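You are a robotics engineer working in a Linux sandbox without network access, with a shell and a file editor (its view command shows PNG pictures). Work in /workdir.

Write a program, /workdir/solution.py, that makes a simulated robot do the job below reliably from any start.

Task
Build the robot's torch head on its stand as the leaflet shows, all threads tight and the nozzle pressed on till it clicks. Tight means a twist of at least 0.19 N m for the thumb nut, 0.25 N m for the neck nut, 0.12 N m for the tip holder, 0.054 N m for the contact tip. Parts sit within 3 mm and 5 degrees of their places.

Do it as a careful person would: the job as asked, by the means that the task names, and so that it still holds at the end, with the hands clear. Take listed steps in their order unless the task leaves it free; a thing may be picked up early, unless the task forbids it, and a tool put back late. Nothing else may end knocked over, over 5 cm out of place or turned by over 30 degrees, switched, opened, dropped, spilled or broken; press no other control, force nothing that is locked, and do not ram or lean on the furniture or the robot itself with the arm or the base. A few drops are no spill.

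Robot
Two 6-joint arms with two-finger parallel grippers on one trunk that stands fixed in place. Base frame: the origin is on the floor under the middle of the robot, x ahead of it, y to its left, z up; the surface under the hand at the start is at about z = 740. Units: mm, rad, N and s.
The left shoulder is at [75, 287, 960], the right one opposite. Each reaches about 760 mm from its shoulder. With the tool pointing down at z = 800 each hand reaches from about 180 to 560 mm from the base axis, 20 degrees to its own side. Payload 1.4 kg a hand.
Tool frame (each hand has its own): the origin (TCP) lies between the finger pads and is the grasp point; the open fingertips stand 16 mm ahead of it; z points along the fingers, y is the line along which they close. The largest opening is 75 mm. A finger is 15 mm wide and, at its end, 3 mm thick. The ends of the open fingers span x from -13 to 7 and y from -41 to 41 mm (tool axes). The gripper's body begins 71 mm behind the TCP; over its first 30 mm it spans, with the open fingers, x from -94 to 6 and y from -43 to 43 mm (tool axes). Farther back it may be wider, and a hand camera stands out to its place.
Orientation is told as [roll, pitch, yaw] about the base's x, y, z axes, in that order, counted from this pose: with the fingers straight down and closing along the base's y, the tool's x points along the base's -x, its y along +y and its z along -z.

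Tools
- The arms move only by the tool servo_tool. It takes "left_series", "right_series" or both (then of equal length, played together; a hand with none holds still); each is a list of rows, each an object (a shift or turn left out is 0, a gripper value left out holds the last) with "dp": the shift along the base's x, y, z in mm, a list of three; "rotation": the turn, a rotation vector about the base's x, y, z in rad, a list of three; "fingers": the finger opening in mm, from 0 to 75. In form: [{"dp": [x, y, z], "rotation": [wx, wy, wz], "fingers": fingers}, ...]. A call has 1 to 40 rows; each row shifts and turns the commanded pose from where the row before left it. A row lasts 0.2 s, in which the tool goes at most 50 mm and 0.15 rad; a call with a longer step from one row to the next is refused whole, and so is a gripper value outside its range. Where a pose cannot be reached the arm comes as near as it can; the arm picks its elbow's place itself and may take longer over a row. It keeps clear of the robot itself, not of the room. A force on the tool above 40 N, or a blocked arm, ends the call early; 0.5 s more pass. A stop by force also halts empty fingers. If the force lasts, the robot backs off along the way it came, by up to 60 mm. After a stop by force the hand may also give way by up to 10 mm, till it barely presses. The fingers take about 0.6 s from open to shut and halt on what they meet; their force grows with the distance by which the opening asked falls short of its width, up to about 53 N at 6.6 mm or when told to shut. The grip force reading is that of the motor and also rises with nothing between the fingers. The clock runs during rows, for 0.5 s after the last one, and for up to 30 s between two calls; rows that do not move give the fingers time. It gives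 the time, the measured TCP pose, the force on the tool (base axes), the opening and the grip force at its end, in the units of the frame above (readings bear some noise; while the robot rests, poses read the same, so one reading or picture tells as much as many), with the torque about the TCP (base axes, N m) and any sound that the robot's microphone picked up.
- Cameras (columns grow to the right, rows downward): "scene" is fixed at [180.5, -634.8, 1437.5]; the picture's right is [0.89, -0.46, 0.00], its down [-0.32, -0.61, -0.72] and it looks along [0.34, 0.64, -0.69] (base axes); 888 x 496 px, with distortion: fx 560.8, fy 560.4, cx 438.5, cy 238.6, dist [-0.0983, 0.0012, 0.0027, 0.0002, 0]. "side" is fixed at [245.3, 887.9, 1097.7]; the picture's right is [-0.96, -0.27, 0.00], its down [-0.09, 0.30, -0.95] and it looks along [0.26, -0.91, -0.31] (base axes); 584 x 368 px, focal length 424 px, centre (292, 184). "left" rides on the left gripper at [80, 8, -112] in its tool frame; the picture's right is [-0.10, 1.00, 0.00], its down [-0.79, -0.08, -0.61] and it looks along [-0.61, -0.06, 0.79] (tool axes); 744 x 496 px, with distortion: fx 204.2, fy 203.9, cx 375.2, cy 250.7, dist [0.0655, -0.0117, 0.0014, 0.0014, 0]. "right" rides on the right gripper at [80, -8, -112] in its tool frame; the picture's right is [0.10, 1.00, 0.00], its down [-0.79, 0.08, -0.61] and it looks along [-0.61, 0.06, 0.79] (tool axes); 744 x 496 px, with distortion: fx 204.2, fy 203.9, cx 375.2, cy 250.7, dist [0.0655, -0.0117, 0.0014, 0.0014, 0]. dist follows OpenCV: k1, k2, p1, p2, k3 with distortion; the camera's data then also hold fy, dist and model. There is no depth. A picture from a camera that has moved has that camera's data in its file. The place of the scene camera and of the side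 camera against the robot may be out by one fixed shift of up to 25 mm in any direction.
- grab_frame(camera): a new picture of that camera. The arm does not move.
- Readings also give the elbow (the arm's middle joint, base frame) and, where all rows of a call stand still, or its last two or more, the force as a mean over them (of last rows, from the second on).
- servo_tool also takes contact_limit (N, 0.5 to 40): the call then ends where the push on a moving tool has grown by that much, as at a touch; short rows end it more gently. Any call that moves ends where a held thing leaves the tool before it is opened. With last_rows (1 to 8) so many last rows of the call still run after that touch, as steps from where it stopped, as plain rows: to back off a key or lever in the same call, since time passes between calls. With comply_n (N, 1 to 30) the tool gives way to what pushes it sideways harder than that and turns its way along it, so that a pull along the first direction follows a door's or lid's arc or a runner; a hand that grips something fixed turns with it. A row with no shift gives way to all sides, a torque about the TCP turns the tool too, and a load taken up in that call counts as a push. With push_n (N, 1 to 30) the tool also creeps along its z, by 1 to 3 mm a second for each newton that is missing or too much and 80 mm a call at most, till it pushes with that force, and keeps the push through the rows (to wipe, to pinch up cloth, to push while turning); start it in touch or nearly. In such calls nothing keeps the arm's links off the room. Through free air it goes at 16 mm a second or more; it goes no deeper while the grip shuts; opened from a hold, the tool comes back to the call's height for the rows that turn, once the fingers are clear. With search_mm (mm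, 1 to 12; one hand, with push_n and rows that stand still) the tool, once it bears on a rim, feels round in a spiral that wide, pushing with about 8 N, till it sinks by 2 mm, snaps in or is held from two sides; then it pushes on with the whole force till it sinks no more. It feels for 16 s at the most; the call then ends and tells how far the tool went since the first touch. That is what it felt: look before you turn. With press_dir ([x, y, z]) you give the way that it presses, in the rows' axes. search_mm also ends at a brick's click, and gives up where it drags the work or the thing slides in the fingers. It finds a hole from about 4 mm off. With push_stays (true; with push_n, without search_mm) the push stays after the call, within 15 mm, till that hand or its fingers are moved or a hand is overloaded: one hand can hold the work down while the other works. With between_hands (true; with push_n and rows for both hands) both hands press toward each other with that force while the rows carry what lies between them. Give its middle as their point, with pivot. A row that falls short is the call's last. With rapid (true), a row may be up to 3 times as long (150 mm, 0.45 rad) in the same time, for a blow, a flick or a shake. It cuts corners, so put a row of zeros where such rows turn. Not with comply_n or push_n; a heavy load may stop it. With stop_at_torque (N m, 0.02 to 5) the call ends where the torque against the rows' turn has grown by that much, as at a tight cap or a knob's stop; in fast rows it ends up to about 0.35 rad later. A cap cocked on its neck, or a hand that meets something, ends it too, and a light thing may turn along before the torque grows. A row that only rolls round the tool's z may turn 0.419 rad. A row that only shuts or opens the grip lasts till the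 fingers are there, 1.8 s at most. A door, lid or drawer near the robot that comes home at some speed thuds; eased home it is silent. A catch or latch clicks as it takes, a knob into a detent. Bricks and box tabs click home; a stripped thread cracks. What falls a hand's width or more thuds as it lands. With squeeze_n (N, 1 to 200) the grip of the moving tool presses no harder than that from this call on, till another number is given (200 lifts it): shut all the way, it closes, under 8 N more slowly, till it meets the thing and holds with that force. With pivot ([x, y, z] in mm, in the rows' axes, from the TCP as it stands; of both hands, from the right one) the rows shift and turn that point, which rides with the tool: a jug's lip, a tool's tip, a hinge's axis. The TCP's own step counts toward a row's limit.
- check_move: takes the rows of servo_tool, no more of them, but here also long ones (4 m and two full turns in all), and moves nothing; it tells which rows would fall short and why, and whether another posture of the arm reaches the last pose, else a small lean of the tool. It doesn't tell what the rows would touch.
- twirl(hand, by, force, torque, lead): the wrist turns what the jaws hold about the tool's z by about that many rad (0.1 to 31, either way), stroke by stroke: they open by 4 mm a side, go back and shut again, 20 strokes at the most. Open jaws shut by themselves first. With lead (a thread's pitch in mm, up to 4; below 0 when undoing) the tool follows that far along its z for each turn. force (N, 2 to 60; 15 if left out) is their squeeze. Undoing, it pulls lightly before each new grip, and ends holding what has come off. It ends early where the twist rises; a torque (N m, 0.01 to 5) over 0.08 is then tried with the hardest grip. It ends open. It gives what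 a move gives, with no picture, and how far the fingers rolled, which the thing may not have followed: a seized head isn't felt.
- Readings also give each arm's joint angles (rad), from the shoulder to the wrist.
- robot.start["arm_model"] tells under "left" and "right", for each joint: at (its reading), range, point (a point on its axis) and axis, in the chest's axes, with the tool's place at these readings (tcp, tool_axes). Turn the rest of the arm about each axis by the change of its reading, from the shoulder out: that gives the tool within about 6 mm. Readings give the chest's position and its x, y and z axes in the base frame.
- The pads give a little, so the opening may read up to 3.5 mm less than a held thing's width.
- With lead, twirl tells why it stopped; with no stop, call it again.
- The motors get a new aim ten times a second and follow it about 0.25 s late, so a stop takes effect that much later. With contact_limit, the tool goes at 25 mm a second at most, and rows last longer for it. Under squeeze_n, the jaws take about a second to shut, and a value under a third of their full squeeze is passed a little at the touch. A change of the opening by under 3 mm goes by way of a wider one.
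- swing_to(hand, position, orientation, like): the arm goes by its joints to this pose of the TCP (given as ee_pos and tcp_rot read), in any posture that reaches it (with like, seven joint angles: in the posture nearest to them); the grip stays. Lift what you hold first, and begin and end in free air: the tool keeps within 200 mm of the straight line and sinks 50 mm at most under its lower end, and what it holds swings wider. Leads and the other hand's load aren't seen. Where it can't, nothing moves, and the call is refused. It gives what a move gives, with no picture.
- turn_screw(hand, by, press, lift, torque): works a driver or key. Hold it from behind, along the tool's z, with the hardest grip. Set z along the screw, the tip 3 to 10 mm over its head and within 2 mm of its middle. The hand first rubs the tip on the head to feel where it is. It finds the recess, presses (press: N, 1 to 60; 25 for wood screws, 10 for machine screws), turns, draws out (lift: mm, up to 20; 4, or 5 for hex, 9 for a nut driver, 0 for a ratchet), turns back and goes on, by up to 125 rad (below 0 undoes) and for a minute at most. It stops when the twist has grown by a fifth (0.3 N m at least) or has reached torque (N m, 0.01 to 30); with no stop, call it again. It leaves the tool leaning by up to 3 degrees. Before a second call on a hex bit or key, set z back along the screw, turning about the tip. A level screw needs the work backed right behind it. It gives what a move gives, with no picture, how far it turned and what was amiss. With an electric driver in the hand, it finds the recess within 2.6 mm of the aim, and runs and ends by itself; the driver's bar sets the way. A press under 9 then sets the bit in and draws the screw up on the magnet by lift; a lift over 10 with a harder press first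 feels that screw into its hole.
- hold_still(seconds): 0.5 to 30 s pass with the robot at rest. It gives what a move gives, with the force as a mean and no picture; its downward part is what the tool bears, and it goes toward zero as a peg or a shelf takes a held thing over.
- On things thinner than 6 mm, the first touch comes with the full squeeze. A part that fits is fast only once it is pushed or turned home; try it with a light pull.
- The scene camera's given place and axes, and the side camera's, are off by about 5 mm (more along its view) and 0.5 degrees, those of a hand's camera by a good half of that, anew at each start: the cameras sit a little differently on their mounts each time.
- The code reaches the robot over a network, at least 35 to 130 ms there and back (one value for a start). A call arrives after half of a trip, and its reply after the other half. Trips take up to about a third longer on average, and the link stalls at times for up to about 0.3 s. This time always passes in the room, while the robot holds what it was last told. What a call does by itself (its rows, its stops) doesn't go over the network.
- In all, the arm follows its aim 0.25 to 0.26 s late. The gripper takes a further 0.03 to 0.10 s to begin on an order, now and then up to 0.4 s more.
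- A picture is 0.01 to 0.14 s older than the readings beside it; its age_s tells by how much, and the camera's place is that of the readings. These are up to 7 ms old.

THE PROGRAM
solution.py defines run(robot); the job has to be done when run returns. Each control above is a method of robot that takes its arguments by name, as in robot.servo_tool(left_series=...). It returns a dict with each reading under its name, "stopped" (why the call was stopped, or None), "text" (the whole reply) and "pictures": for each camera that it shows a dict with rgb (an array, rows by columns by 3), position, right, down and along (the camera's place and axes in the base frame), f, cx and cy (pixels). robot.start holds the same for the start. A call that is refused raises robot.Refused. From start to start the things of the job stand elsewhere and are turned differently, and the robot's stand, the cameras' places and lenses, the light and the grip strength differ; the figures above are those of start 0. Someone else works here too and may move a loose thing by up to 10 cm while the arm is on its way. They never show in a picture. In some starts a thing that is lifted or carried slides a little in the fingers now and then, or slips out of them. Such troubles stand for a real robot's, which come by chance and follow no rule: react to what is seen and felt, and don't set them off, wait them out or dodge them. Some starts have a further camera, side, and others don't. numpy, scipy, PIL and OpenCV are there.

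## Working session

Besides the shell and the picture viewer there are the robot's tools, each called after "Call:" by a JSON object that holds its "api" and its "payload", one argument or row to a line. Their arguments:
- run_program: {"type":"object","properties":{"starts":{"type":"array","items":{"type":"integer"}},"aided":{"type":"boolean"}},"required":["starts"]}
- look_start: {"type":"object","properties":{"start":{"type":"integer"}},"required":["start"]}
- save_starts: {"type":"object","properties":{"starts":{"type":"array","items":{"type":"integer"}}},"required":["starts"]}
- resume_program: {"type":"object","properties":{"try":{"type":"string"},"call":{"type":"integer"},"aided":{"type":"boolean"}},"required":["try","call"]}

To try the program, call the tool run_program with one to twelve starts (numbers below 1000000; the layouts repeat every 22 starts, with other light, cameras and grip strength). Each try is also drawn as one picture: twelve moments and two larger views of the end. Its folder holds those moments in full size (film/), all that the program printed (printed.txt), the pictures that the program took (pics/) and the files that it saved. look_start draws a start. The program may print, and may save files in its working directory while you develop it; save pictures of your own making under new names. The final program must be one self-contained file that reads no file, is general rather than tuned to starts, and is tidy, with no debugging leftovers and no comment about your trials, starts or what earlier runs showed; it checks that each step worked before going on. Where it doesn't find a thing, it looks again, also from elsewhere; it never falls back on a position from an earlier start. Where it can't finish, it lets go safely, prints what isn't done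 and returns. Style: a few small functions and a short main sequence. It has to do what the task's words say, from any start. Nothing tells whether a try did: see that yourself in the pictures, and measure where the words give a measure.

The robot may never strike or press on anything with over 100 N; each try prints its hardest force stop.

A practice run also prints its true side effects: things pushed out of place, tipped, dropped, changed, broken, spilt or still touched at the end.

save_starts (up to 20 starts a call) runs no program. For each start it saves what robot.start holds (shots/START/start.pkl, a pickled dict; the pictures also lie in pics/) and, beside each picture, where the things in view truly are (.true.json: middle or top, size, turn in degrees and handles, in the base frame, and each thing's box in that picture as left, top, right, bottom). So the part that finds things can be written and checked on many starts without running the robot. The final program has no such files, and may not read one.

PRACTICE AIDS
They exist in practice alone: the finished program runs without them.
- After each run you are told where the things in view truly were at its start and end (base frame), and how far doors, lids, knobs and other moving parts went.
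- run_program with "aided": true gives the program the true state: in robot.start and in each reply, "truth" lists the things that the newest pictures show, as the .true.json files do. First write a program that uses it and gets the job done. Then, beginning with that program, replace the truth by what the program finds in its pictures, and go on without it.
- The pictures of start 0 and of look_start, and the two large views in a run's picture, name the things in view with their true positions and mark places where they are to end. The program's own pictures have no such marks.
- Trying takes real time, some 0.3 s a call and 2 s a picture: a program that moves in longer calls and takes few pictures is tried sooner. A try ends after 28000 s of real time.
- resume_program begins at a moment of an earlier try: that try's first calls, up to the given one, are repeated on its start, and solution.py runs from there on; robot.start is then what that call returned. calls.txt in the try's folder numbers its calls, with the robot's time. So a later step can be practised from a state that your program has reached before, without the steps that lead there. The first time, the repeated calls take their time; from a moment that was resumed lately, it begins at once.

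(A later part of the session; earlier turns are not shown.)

```bash
cd /workdir && ls -la . src runs && cat mk.sh off.py
```

```text
.:
total 5868
drwxr-xr-x  9 agent agent    4096 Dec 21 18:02 .
drwxr-xr-x 22 root  root     4096 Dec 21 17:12 ..
-rw-r--r--  1 agent agent 3662137 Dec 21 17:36 M_005_start0.pkl
-rw-r--r--  1 agent agent 2165535 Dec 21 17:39 M_005_start2.pkl
-rw-r--r--  1 agent agent    7781 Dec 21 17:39 T_005_start0.pkl
-rw-r--r--  1 agent agent    7781 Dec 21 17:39 T_005_start2.pkl
-rw-r--r--  1 agent agent    1484 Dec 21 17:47 X_005_start0.pkl
drwxr-xr-x  2 agent agent    4096 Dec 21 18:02 __pycache__
-rw-r--r--  1 agent agent    2126 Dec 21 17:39 ba.py
-rw-r--r--  1 agent agent    1053 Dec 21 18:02 exp.py
-rw-r--r--  1 agent agent     886 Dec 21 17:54 exp_survey.py
-rw-r--r--  1 agent agent    3056 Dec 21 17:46 fitk.py
-rw-r--r--  1 agent agent    2843 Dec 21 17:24 kin.py
-rw-r--r--  1 agent agent    1113 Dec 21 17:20 lib0.py
-rw-r--r--  1 agent agent    3840 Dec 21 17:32 mask_left.png
-rw-r--r--  1 agent agent    6677 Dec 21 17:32 mask_right.png
-rwxr-xr-x  1 agent agent     117 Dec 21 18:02 mk.sh
-rw-r--r--  1 agent agent    1192 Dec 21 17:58 off.py
drwxr-xr-x  2 agent agent    4096 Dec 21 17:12 pics
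-rw-r--r--  1 agent agent     801 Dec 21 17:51 plot.py
-rw-r--r--  1 agent agent    2769 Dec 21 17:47 prof.py
-rw-r--r--  1 agent agent     813 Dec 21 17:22 rect.py
drwxr-xr-x 17 agent agent    4096 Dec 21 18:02 runs
-rw-r--r--  1 agent agent    2434 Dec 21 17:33 sfm.py
drwxr-xr-x 42 agent agent    4096 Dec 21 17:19 shots
-rw-r--r--  1 agent agent   20522 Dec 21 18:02 solution.py
drwxr-xr-x  2 agent agent    4096 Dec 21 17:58 src
drwxr-xr-x  3 agent agent    4096 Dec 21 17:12 start0
-rw-r--r--  1 agent agent     852 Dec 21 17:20 t1.py
-rw-r--r--  1 agent agent    1465 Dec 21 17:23 t2.py
-rw-r--r--  1 agent agent     576 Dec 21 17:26 t3.py
-rw-r--r--  1 agent agent    1284 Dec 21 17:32 t4.py
-rw-r--r--  1 agent agent     738 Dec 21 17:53 t5.py
-rw-r--r--  1 agent agent     612 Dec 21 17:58 t6.py
drwxr-xr-x  2 agent agent    4096 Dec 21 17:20 v
-rw-r--r--  1 agent agent    1097 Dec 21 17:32 vis.py

runs:
total 68
drwxr-xr-x 17 agent agent 4096 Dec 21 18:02 .
drwxr-xr-x  9 agent agent 4096 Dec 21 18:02 ..
drwxr-xr-x  4 agent agent 4096 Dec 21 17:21 003_start0
drwxr-xr-x  4 agent agent 4096 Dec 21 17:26 004_start0
drwxr-xr-x  4 agent agent 4096 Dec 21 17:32 005_start0
drwxr-xr-x  4 agent agent 4096 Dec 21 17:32 005_start2
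drwxr-xr-x  4 agent agent 4096 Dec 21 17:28 005_start4
drwxr-xr-x  4 agent agent 4096 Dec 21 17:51 006_start2
drwxr-xr-x  4 agent agent 4096 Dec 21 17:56 007_start14
drwxr-xr-x  4 agent agent 4096 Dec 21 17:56 007_start16
drwxr-xr-x  4 agent agent 4096 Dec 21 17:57 007_start19
drwxr-xr-x  4 agent agent 4096 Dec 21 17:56 007_start2
drwxr-xr-x  4 agent agent 4096 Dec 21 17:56 007_start25
drwxr-xr-x  4 agent agent 4096 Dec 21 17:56 007_start4
drwxr-xr-x  4 agent agent 4096 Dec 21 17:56 007_start6
drwxr-xr-x  4 agent agent 4096 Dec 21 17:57 007_start9
drwxr-xr-x  4 agent agent 4096 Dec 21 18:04 008_start2

src:
total 32
drwxr-xr-x 2 agent agent 4096 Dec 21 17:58 .
drwxr-xr-x 9 agent agent 4096 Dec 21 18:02 ..
-rw-r--r-- 1 agent agent 3935 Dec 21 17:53 a_geom.py
-rw-r--r-- 1 agent agent 6268 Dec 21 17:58 b_arm.py
-rw-r--r-- 1 agent agent 8025 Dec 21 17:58 c_bench.py
-rw-r--r-- 1 agent agent 1241 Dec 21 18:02 dev.py
#!/bin/bash
cd /workdir; cat src/[a-y]_*.py src/dev.py ${1:-exp.py} > solution.py; python3 -m py_compile solution.py
import glob
for f in sorted(glob.glob('/workdir/src/[a-y]_*.py'))+['/workdir/src/dev.py']: exec(compile(open(f).read(),f,'exec'))
class Fake:
    def __init__(s,log): s.start=log[0][2]
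    def grab_frame(s,camera): return s.cur
def views_of(run,arms=None):
    log=pickle.load(open(f'/workdir/runs/{run}/log.pkl','rb')); fk=Fake(log)
    if arms is None: arms=[Arm(fk,s) for s in('left','right')]
    for a in arms: a.robot=fk
    V=[]
    for n,k,r in log[1:]:
        if n=='grab_frame':
            if k['camera'] in('left','right'): fk.cur=r; V.append(arms[k['camera']=='right'].look())
        elif 'left_ee_pos' in r:
            for a in arms: a.note(r)
    return arms,V
def tile(ims,f='/workdir/v/a.png',w=1900):
    ims=[np.clip(i if i.ndim==3 else np.dstack([i]*3),0,255).astype(np.uint8) for i in ims]
    rows=[[]]
    for i in ims:
        if rows[-1] and sum(j.shape[1] for j in rows[-1])+i.shape[1]>w: rows.append([])
        rows[-1].append(i)
    R=[np.hstack([np.pad(i,((0,max(j.shape[0] for j in r)-i.shape[0]),(0,0),(0,0))) for i in r]) for r in rows]
    cv2.imwrite(f,np.vstack([np.pad(r,((0,0),(0,max(j.shape[1] for j in R)-r.shape[1]),(0,0))) for r in R])[...,::-1])
```

```bash
cd /workdir && cat src/a_geom.py src/b_arm.py
```

```text
"""Builds the robot torch head on its stand, in the order of the leaflet.

Lengths are mm and angles rad. A pose is a pair (position, rotation matrix) in the bench's frame.
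"""
import cv2
import numpy as np
from scipy import ndimage
from scipy.spatial.transform import Rotation

TABLE = 740.0
UP = np.array([0.0, 0.0, 1.0])
DOWN = np.diag([-1.0, 1.0, -1.0])
JOINTS = [0, 1, 3, 4, 5, 6]
norm = np.linalg.norm


class Trouble(Exception):
    """A step that did not work out."""


# ---------------------------------------------------------------- geometry

def turn(vector):
    return cv2.Rodrigues(np.asarray(vector, float))[0]


def turn_between(a, b):
    """The rotation vector that takes the axes a to the axes b."""
    return Rotation.from_matrix(b @ np.swapaxes(a, -1, -2)).as_rotvec()


def tool_axes(yaw, pitch):
    """Fingers that close along a level line and lean from straight down toward the heading yaw."""
    return turn([0, 0, yaw]) @ turn([0, -pitch, 0]) @ DOWN


def gap(a, b):
    """The shift and the turn from pose a to pose b, as six numbers."""
    return np.r_[b[0] - a[0], turn_between(a[1], b[1])]


def moved(pose, step):
    return pose[0] + step[:3], turn(step[3:]) @ pose[1]


def shifted(pose, shift):
    return pose[0] + shift, pose[1]


def attach(pose, local):
    return pose[0] + pose[1] @ local[0], pose[1] @ local[1]


def inverse(pose):
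    return -pose[1].T @ pose[0], pose[1].T


def line(a, b, mm, rad):
    """Poses from a (left out) to b, at most so far apart."""
    step = gap(a, b)
    n = int(max(norm(step[:3]) / mm, norm(step[3:]) / rad)) + 1
    return [moved(a, step * (i + 1) / n) for i in range(n)]


def wrapped(angle, period=2 * np.pi):
    return (angle + period / 2) % period - period / 2


def derivative(function, x, step=1e-4):
    """The value of a function of a vector, and its Jacobian."""
    value = function(x)
    return value, np.stack([(function(x + step * e) - value) / step for e in np.eye(len(x))], -1)


# ---------------------------------------------------------------- pictures

class View:
    """A picture with the pose of its camera."""

    def __init__(self, picture):
        self.rgb = np.asarray(picture["rgb"], np.float32)
        axes = np.array([picture["right"], picture["down"], picture["along"]], float).T
        self.pose = np.array(picture["position"], float), Rotation.from_matrix(axes).as_matrix()
        self.focal = np.array([picture["f"], picture.get("fy", picture["f"])])
        self.centre = np.array([picture["cx"], picture["cy"]])
        self.dist = np.array(picture.get("dist", np.zeros(5)), float)

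    def project(self, points):
        q = (points - self.pose[0]) @ self.pose[1]
        depth = np.maximum(q[..., 2], 1e-3)
        x, y = q[..., 0] / depth, q[..., 1] / depth
        r2 = x * x + y * y
        k1, k2, p1, p2, _ = self.dist
        gain = 1 + r2 * (k1 + r2 * k2)
        pixels = np.stack([x * gain + 2 * p1 * x * y + p2 * (r2 + 2 * x * x),
                           y * gain + 2 * p2 * x * y + p1 * (r2 + 2 * y * y)], -1) * self.focal + self.centre
        pixels[r2 > 4.2] = -1e4
        return pixels

    def sight(self, points):
        """Directions to points in the camera's axes, at unit depth."""
        q = (points - self.pose[0]) @ self.pose[1]
        return q / q[..., 2:]


def sample(image, pixels, outside=0):
    """The image's values at pixels of any shape."""
    flat = pixels.reshape(-1, 2).astype(np.float32)
    padded = np.vstack([flat, np.zeros((1024 - len(flat) % 1024, 2), np.float32)]).reshape(-1, 1024, 2)
    values = cv2.remap(image, padded, None, cv2.INTER_LINEAR, borderValue=(outside,) * 4)
    return values.reshape(-1, *image.shape[2:])[:len(flat)].reshape(pixels.shape[:-1] + image.shape[2:])


def blur(image, sigma):
    return cv2.GaussianBlur(image, (0, 0), sigma)


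def disc(radius):
    return cv2.getStructuringElement(cv2.MORPH_ELLIPSE, (2 * radius + 1,) * 2)


# ---------------------------------------------------------------- the arms

# An arm's errors: joint zeros, camera shift and turn, base shift and tilt, sag of joints 2 to 5 per N m.
ERROR_SPREAD = np.r_[[0.03] * 6, [2.5] * 3, [0.005] * 3, [3.0] * 3, [0.015] * 2, 0.001, 0.002, 0.006, 0.015]
LINK_WEIGHTS = np.array([14.4, 9.6, 4.6, 3.9, 6.9])
STICKING = np.radians([0.03, 0.15, 0.03, 0.42, 0.35, 0.5])
FULL_OPEN = 75.0


class Chain:
    """An arm's kinematics, as its motors read them and as they truly are."""

    def __init__(self, model, chest):
        self.zero = np.array(model["at"])[JOINTS]
        self.range = np.array(model["range"])[JOINTS]
        self.points = np.array(model["point"])[JOINTS] + chest
        self.axes = np.array(model["axis"])[JOINTS]
        self.axes /= norm(self.axes, axis=1, keepdims=True)
        self.tool = np.array(model["tcp"]) + chest, Rotation.from_matrix(np.transpose(model["tool_axes"])).as_matrix()
        self.base = self.points[0]

    def forward(self, q):
        """The tool's pose, and a point and the direction of each joint's axis."""
        shift, axes, points, directions = np.zeros(3), np.eye(3), np.empty((6, 3)), np.empty((6, 3))
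        for i in range(6):
            points[i], directions[i] = axes @ self.points[i] + shift, axes @ self.axes[i]
            axes = axes @ turn(self.axes[i] * (q[i] - self.zero[i]))
            shift = points[i] - axes @ self.points[i]
        return attach((shift, axes), self.tool), points, directions

    def true_pose(self, q, errors):
        tool, points, directions = self.forward(q)
        masses = np.vstack([(points[1:4] + points[2:5]) / 2, points[5], tool[0] + tool[1] @ [-40, 0, -90]])
        sag = np.zeros(6)
        for i in range(1, 5):
            lever = LINK_WEIGHTS[i - 1:] @ (masses[i - 1:] - points[i]) / 1000
            sag[i] = errors[16 + i] * (lever[0] * directions[i, 1] - lever[1] * directions[i, 0])
        position, axes = self.forward(q + errors[:6] + sag)[0]
        tilt = turn(np.r_[errors[15:17], 0])
        return tilt @ (position - self.base) + self.base + errors[12:15], tilt @ axes

    def solve(self, pose, q, errors=None):
        """Joint angles near q that reach the pose (the true one, if errors are given), or None."""
        scale = np.array([1, 1, 1, 200, 200, 200])
        for _ in range(30):
            tool, points, directions = self.forward(q)
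            miss = gap(tool if errors is None else self.true_pose(q, errors), pose) * scale
            if np.abs(miss).max() < 0.02:
                return q
            slope = np.vstack([np.cross(directions, tool[0] - points).T, 200 * directions.T])
            step = np.linalg.solve(slope.T @ slope + 9 * np.eye(6), slope.T @ miss)
            q = np.clip(q + step * min(1, 0.5 / np.abs(step).max()), *self.range.T)
        return None


class Arm:
    """One arm, told and asked in true poses."""

    def __init__(self, robot, side):
        self.robot, self.side, self.sign = robot, side, 1 if side == "left" else -1
        self.chain = Chain(robot.start["arm_model"][side], np.array(robot.start["chest position"]))
        self.errors = np.zeros(len(ERROR_SPREAD))
        self.mount = None
        self.offset = np.zeros(6)
        self.held = None
        self.note(robot.start)
        self.aim = self.q

    def note(self, reply):
        self.reply = reply
        axes = Rotation.from_euler("xyz", self.read("tcp_rot")).as_matrix() @ DOWN
        self.read_pose = self.read("ee_pos"), axes
        coarse = self.read("joint angles")[JOINTS]
        fine = self.chain.solve(self.read_pose, coarse)
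        self.q = coarse if fine is None else fine

    def read(self, name):
        return np.array(self.reply[f"{self.side}_{name}"], float)

    @property
    def pose(self):
        return moved(self.chain.true_pose(self.q, self.errors), self.offset)

    def joints_for(self, pose, near=None):
        return self.chain.solve(moved(pose, -self.offset), self.q if near is None else near, self.errors)

    def camera_pose(self, tool, errors):
        return attach(tool, (self.mount[0] + errors[6:9], turn(errors[9:12]) @ self.mount[1]))

    def send(self, aims, wait=0, fingers=None, **options):
        """Leads the command through these joint angles, then rests for some rows."""
        rows, last = [], self.chain.forward(self.aim)[0]
        for q in aims:
            for pose in line(last, self.chain.forward(q)[0], 45, 0.14):
                step, last = gap(last, pose), pose
                rows.append({"dp": step[:3].tolist(), "rotation": step[3:].tolist()})
            self.aim = q
        rows += [{"dp": [0, 0, 0]} for _ in range(wait)]
        if fingers is not None:
            rows[0]["fingers"] = float(fingers)
        for first in range(0, len(rows), 40):
            self.note(self.robot.servo_tool(**{f"{self.side}_series": rows[first:first + 40]}, **options))
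            if self.reply["stopped"]:
                self.aim = self.q
                break
        return self.reply["stopped"]

    def follow(self, poses, wait=3, **options):
        """Goes through true poses, a row for each, ahead of each joint by what its friction holds back."""
        aims, q = [], self.q
        for pose in poses:
            last, q = q, self.joints_for(pose, q)
            if q is None:
                raise Trouble(f"the {self.side} arm does not reach {pose[0].round()}")
            aims.append(q + STICKING * np.clip((q - last) / 0.002, -1, 1))
        return self.send(aims, wait, **options)

    def go(self, pose, mm=30, rad=0.1, **options):
        return self.follow(line(self.pose, pose, mm, rad), **options)

    def look(self):
        """A picture from the hand, placed by the kinematics."""
        view = View(self.robot.grab_frame(camera=self.side)["pictures"][self.side])
        if self.mount is None:
            self.mount = attach(inverse(self.read_pose), view.pose)
        q = self.chain.solve(attach(view.pose, inverse(self.mount)), self.q)
        view.arm, view.q, view.opening = self, self.q if q is None else q, float(self.read("opening"))
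        view.pose = self.camera_pose(moved(self.chain.true_pose(view.q, self.errors), self.offset), self.errors)
        balance(view)
        return view
```

```bash
cd /workdir && cat src/c_bench.py src/dev.py exp_survey.py exp.py plot.py prof.py
```

```text
# ---------------------------------------------------------------- the bench as a measuring surface

BENCH_COLOUR = np.array([80.0, 96.0, 72.0])
CELL = 1.25
GRID = np.stack([*np.meshgrid(np.arange(170, 900, CELL), np.arange(-720, 820, CELL), indexing="ij")], -1)
GRID = np.concatenate([GRID, np.full_like(GRID[..., :1], TABLE)], -1).astype(np.float32)


def greenness(rgb):
    logs = np.log(rgb + 4)
    return logs[..., 1] - (logs[..., 0] + logs[..., 2]) / 2


def balance(view):
    """Scales the picture's colours so that the bench has its usual one, and marks the bench's pixels."""
    soft = blur(view.rgb, 1.0)
    green = (greenness(soft) > 0.12) & (soft[..., 1] > 25) & (soft[..., 1] > soft[..., 0])
    if green.sum() > 2000:
        view.rgb = view.rgb * (BENCH_COLOUR / np.median(soft[green], axis=0)).astype(np.float32)
    soft = blur(view.rgb, 0.6)
    view.bench = (greenness(soft) > 0.115) & (soft[..., 1] > 1.07 * soft[..., 0]) & (soft[..., 1] > 14)


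def texture(view):
    """The bench's grain as seen from straight above: grid window, grain and its weight."""
    height = view.pose[0][2] - TABLE
    reach = 2.8 * height + 30
    low = np.maximum((view.pose[0][:2] - reach - GRID[0, 0, :2]) / CELL, 0).astype(int)
    high = np.maximum((view.pose[0][:2] + reach - GRID[0, 0, :2]) / CELL, low + 16).astype(int)
    window = np.s_[low[0]:high[0], low[1]:high[1]]
    pixels, distance = view.project(GRID[window]), norm(GRID[window] - view.pose[0], axis=-1)
    clear = cv2.erode(view.bench.astype(np.float32), disc(3))
    seen = ((sample(clear, pixels) > 0.99) & (distance < reach)).astype(np.float32)
    light = sample(np.log(view.rgb.sum(-1) + 10), pixels) * seen
    fine, coarse = (blur(light, s) / (blur(seen, s) + 1e-4) for s in (0.8, 5))
    weight = seen * blur(seen, 3) ** 2 * np.minimum(1, 5e4 * height / distance ** 3 * 1.5)
    return window, (fine - coarse) * seen, weight.astype(np.float32)


def specks(view):
    """Features of the grain: where they seem to lie, their lines of sight, and their descriptors."""
    window, grain, weight = texture(view)
    image = np.clip(128 + 1100 * grain, 0, 255).astype(np.uint8)
    keys, codes = cv2.SIFT_create(1200, contrastThreshold=0.02).detectAndCompute(
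        image, cv2.erode((weight > 0).astype(np.uint8), disc(3)))
    points = np.tile(GRID[window][0, 0].astype(float), (len(keys), 1))
    points[:, :2] += CELL * (np.reshape([key.pt[::-1] for key in keys], (-1, 2)) - 0.25)
    return points, view.sight(points), codes


def common_specks(a, b):
    """The lines of sight, in each of two pictures, to the features that both show."""
    pairs = np.zeros((0, 2), int)
    if min(len(a[0]), len(b[0])) > 20:
        near = (norm(a[0][:, None, :2] - b[0][None, :, :2], axis=-1) < 110).astype(np.uint8)
        best = [m[0] for m in cv2.BFMatcher().knnMatch(a[2], b[2], 2, mask=near)
                if len(m) == 2 and m[0].distance < 0.78 * m[1].distance]
        if len(best) >= 14:
            pairs = np.array([(m.queryIdx, m.trainIdx) for m in best])
            good = cv2.findHomography(a[0][pairs[:, 0], :2], b[0][pairs[:, 1], :2], cv2.RANSAC, 1.5)[1].ravel() > 0
            pairs = pairs[good & (good.sum() >= 14)]
    pairs = pairs[::len(pairs) // 80 + 1]
    return a[1][pairs[:, 0]], b[1][pairs[:, 1]]


def disagreement(poses, sights):
    """How far, in pixels, two cameras disagree about points on the bench."""
    rays = [sight @ axes.T for (_, axes), sight in zip(poses, sights)]
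    points = sum(at + ray * (TABLE - at[2]) / ray[:, 2:] for (at, _), ray in zip(poses, rays)) / 2
    seen = [(points - at) @ axes for at, axes in poses]
    return 204 * np.hstack([(q / q[:, 2:] - sight)[:, :2] for q, sight in zip(seen, sights)])


def calibrate(arms, views):
    """Finds the true pose of each view and the errors of each arm from the grain that the views share."""
    features = [specks(view) for view in views]
    ties = [(i, j, common_specks(features[i], features[j])) for i in range(len(views)) for j in range(i)]
    ties = [tie for tie in ties if len(tie[2][0])]
    count, size = 6 * len(views), len(ERROR_SPREAD)
    play = np.array([0.5, 0.5, 0.4, 0.0015, 0.0015, 0.002])
    for tolerance in (40, 20, 8, 3, 1.5, 0.8, 0.6, 0.6):
        normal, pull = np.zeros((count + 2 * size,) * 2), np.zeros(count + 2 * size)

        def add(index, miss, slope):
            normal[np.ix_(index, index)] += slope.T @ slope
            pull[index] -= slope.T @ miss

        for i, j, sights in ties:
            miss, slope = derivative(lambda x: disagreement(
                [moved(views[i].pose, x[:6]), moved(views[j].pose, x[6:])], sights), np.zeros(12), 1e-6)
            weight = 2 / np.hypot(1, norm(miss, axis=1, keepdims=True) / tolerance)
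            add(np.r_[6 * i:6 * i + 6, 6 * j:6 * j + 6], (miss * weight).ravel(),
                (slope * weight[..., None]).reshape(-1, 12))
        for k, arm in enumerate(arms):
            index = count + k * size + np.arange(size)
            add(index, arm.errors / ERROR_SPREAD, np.diag(1 / ERROR_SPREAD))
            for i, view in enumerate(views):
                if view.arm is arm:
                    miss, slope = derivative(lambda e: gap(view.pose, arm.camera_pose(
                        arm.chain.true_pose(view.q, e), e)) / play, arm.errors, 1e-6)
                    add(np.r_[6 * i:6 * i + 6, index], miss, np.hstack([-np.diag(1 / play), slope]))
        step = np.linalg.solve(normal, pull)
        for view, change in zip(views, step[:count].reshape(-1, 6)):
            view.pose = moved(view.pose, change)
        for arm, change in zip(arms, step[count:].reshape(2, -1)):
            arm.errors = arm.errors + change
    tied = {i for tie in ties for i in tie[:2]}
    return [view for i, view in enumerate(views) if i in tied]


class Bench:
    """A map of the bench's grain, by which a picture tells exactly where its camera was."""

    def __init__(self, views):
        self.total, self.weight = (np.zeros(GRID.shape[:2], np.float32) for _ in range(2))
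        for view in views:
            self.add(view)

    def add(self, view):
        window, grain, weight = texture(view)
        self.total[window] += grain * weight
        self.weight[window] += weight

    def place(self, view):
        """Corrects the view's pose; tells how well the grain then agrees (0 to 1)."""
        window, grain, weight = texture(view)
        known = self.total[window] / (self.weight[window] + 0.02)
        weight = weight * self.weight[window] / (self.weight[window] + 0.1)
        cells = np.argwhere(weight > 0.03)
        if len(cells) < 1500:
            return 0.0
        cells = cells[::len(cells) // 40000 + 1]
        guess, origin = view.pose, GRID[window][0, 0, :2]
        sights, weight = view.sight(GRID[window][tuple(cells.T)]), weight[tuple(cells.T)]
        stiffness = np.diag(1 / np.array([1.5, 1.5, 0.8, 0.004, 0.004, 0.004]) ** 2)
        for sigma in (2.5, 2.5, 1.2, 1.2, 0.5, 0.5, 0.5):
            seen, model = blur(grain, sigma)[tuple(cells.T)], blur(known, sigma)
            rays = sights @ view.pose[1].T
            rays *= (TABLE - view.pose[0][2]) / rays[:, 2:]
            value, gx, gy = sample(np.dstack([model, *np.gradient(model, CELL)]),
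                                   ((view.pose[0][:2] + rays[:, :2] - origin) / CELL)[:, ::-1]).T
            along = np.c_[gx, gy, -(gx * rays[:, 0] + gy * rays[:, 1]) / rays[:, 2]]
            slope, miss = np.hstack([along, np.cross(rays, along)]), seen - value
            noise = 1.5 * np.median(np.abs(miss)) + 1e-6
            trust = weight / (1 + (miss / (3 * noise)) ** 2) / (12 * noise ** 2)
            view.pose = moved(view.pose, np.linalg.solve(
                (slope.T * trust) @ slope + stiffness, slope.T @ (trust * miss) - stiffness @ gap(guess, view.pose)))
        agreement = (trust * seen) @ value / np.sqrt((trust @ seen ** 2) * (trust @ value ** 2) + 1e-12)
        if agreement < 0.3:
            view.pose = guess
        return agreement


# ---- development harness (not part of the final program)
import pickle, time, sys, os, traceback, copyreg
np.set_printoptions(precision=2, suppress=True, linewidth=200)
class Recorder:
    def __init__(s, robot, calls=0):
        s._r = robot; s.start = robot.start; s.Refused = robot.Refused; s.n = calls; s.log = [('start', {}, robot.start)]
    def __getattr__(s, name):
        if name.startswith('_'): raise AttributeError(name)
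        def call(**k):
            r = getattr(s._r, name)(**k); s.n += 1; s.log.append((name, k, r)); return r
        return call
    def __reduce__(s): return (type(None), ())
    def save(s): pickle.dump(s.log, open('log.pkl', 'wb'))
import __main__
class _U(pickle.Unpickler):
    def find_class(s, m, n): return _G[n] if m in ('__main__', '<run_path>', 'sol') and n in _G else super().find_class(m, n)
_G = globals()
def load(f): return _U(open(f, 'rb')).load()
def dump(o, f):
    import types
    for m in ('<run_path>',):
        mod = sys.modules.setdefault(m, types.ModuleType(m)); mod.__dict__.update({k: v for k, v in _G.items() if isinstance(v, type)})
    pickle.dump(o, open(f, 'wb'))
class Fake:
    def __init__(s, log): s.start = log[0][2]
    def grab_frame(s, camera): return s.cur
SURVEY = [(300, 480, 990, 0.5, -0.1), (470, 540, 950, 1.0, 0.25), (600, 480, 930, -0.2, 0.7), (510, 330, 930, 0.7, 0.1),
          (430, 380, 920, -0.8, 0.7), (340, 250, 990, -0.2, -0.05), (330, 90, 930, -1.3, 0.15), (470, 110, 940, 0.3, 0.15),
          (570, 60, 930, -0.7, 0.65), (540, 230, 930, -1.0, 0.25)]
def run(robot):
    robot=Recorder(robot)
    arms=[Arm(robot,s) for s in('left','right')]
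    park=lambda a:(np.array([260.,480*a.sign,980]),tool_axes(0.5*a.sign,0))
    for a in arms: a.go(park(a))
    for a in arms:
        for x,y,z,yaw,pitch in SURVEY:
            try:
                p=(np.array([x,y*a.sign,z],float),tool_axes(yaw*a.sign,pitch))
                st=a.go(p); a.look(); e=gap(p,a.pose)
                if st or norm(e[:3])>6: print(a.side,x,y,st,e[:3],np.degrees(e[3:]))
            except Trouble as e: print(e)
        a.go(park(a))
    robot.save()
def run(robot):
    robot=Recorder(robot)
    arms,V,B=load('/tmp/cal2.pkl')
    for a in arms: a.robot=robot; a.note(robot.start); a.aim=a.q
    L,R=arms; rng=np.random.default_rng(1); out=[]
    def vis(a):
        v=a.look(); k=v.pose; ag=B.place(v); m=a.camera_pose((np.zeros(3),np.eye(3)),a.errors)
        return attach(v.pose,inverse(m)),attach(k,inverse(m)),ag
    P=(np.array([490.,50,900]),tool_axes(-0.5,0.6)); L.go((P[0]+[0,0,30],P[1])); L.go(P)
    for i in range(40):
        if i%4==0: P=shifted(P,rng.normal(size=3)*1.5)
        if i%8!=7: L.go(P,wait=2)
        t,k,ag=vis(L); out.append((P,t,k,L.pose,ag,L.aim,L.q))
    pickle.dump(out,open('out.pkl','wb'))
    L.go((np.array([430.,60,930]),tool_axes(0,0.0)))
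    for p,yaw,pitch in (([420,-130,900],1.57,1.0),([380,-60,880],1.2,1.2),([520,-90,900],1.7,0.9),([300,-50,880],0.9,1.1)):
        try:
            R.go((np.array(p,float),tool_axes(yaw,pitch)))
            for f in (75,20): L.send([],4,fingers=f); R.look(); L.look()
        except Trouble as e: print(e)
    robot.save()
import numpy as np, cv2
def plot(series,size=(420,300),title=''):
    im=np.full((size[1],size[0],3),255,np.uint8); X=np.concatenate([s[0] for s in series]); Y=np.concatenate([s[1] for s in series])
    x0,x1,y0,y1=X.min(),X.max()+1e-9,Y.min(),Y.max()+1e-9
    for k,(x,y) in enumerate(series):
        p=np.c_[45+(np.array(x)-x0)/(x1-x0)*(size[0]-55),size[1]-20-(np.array(y)-y0)/(y1-y0)*(size[1]-40)].astype(np.int32)
        col=[(200,0,0),(0,0,220),(0,150,0),(150,0,150),(0,150,200),(90,90,90)][k%6]; cv2.polylines(im,[p],False,col,1)
        for q in p: cv2.circle(im,tuple(map(int,q)),2,col,-1)
    for t,o in((f'{y1:.2f}',(0,22)),(f'{y0:.2f}',(0,size[1]-20)),(f'{x0:.2f}',(40,size[1]-4)),(f'{x1:.2f}',(size[0]-55,size[1]-4)),(title,(120,12))): cv2.putText(im,t,o,0,0.42,(0,0,0),1)
    return im
from vis import *
exec(open('fitk.py').read().split('for run in')[0])
x,mt=pickle.load(open('X_005_start0.pkl','rb'))
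def truecam(st,l):
    s=l[1]; k=Kin(st['arm_model'][s]); r=l[5]; q=k.ik(np.array(r[s+'_ee_pos']),rpy(r[s+'_tcp_rot']),np.array(r[s+'_joint angles'])[J])
    a=dict(zip(groups,x[4:].reshape(2,-1,6)[int(s=='right')]))
    p,T=k.fk(q+np.radians(a['off']+a['grav']*gtorque(k,q)))
    c=p+T@(mt[s][0]+a['mount'][:3]); Rc=T@rv(np.radians(a['mount'][3:]))@mt[s][1]
    Q=rv(np.radians(a['baser'][:3])); return Cam(l[4],Q@(c-k.pt[0])+k.pt[0]+a['basep'][:3],Q@Rc)
def grid(c,o,e1,e2,r1,r2,S=8,gam=0.6,step=5):
    u,v=np.meshgrid(np.arange(r1[0],r1[1],1/S),np.arange(r2[1],r2[0],-1/S))
    m=c.proj(np.array(o)+u[...,None]*e1+v[...,None]*e2).astype(np.float32)
    im=cv2.remap((255*(c.rgb[...,::-1]/255)**gam).astype(np.uint8),m[...,0],m[...,1],cv2.INTER_LANCZOS4)
    for a in range(int(np.ceil(r1[0]/step))*step,int(r1[1]),step):
        for b in range(int(np.ceil(r2[0]/step))*step,int(r2[1]),step):
            cv2.circle(im,(int((a-r1[0])*S),int((r2[1]-b)*S)),1,(255,255,0) if a%10==0 and b%10==0 else (255,0,255),-1)
            if a==int(np.ceil(r1[0]/step))*step and b%10==0: cv2.putText(im,str(b),(0,int((r2[1]-b)*S)),0,0.4,(255,255,255),1)
    return im
def side(c,xy,r1,r2,**k):
    d=np.r_[xy,0]-c.C; e=np.array([d[1],-d[0],0])/np.hypot(d[0],d[1]); return grid(c,np.r_[xy,0],e,np.array([0,0,1.]),r1,r2,**k)
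def top(c,o,r,**k): return grid(c,o,np.array([0,-1.,0]),np.array([1.,0,0]),(-r[0],r[0]),(-r[1],r[1]),**k)
def tile(ims,f,w=1900):
    rows=[[]]
    for i in ims:
        if sum(j.shape[1] for j in rows[-1])+i.shape[1]>w: rows.append([])
        rows[-1].append(i)
    R=[np.hstack([np.pad(i,((0,max(j.shape[0] for j in r)-i.shape[0]),(0,0),(0,0))) for i in r]) for r in rows]
    cv2.imwrite(f,np.vstack([np.pad(r,((0,0),(0,max(j.shape[1] for j in R)-r.shape[1]),(0,0))) for r in R]))
if __name__=='__main__':
    st,log=pickle.load(open('runs/004_start0/log.pkl','rb')); P=[l for l in log if l[0]=='pic']; C=[truecam(st,l) for l in P]
    tile([top(C[0],[303,-259,754],(18,18)),side(C[1],[303,-259],(-20,20),(730,765)),top(C[2],[420,-338,759],(24,24)),side(C[3],[420,-338],(-24,24),(730,770)),
      top(C[4],[392,-184,814],(18,18)),side(C[4],[392,-184],(-20,20),(725,825)),side(C[5],[392,-184],(-20,20),(735,820)),top(C[6],[334,-47,792],(22,22)),side(C[7],[334,-47],(-28,28),(735,800)),
      top(C[8],[486,-124,776],(12,12)),side(C[9],[486,-124],(-14,14),(735,785)),side(C[11],[570,-270],(-12,12),(775,815)),side(C[13],[570,-215],(-12,12),(775,800)),side(C[14],[570,-155],(-18,18),(770,860)),side(C[15],[570,-155],(-18,18),(770,860)),
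      top(C[20],[287,435,758],(16,16),gam=0.4),top(C[22],[616,336,770],(30,30),gam=0.35)],'v/a.png')
```

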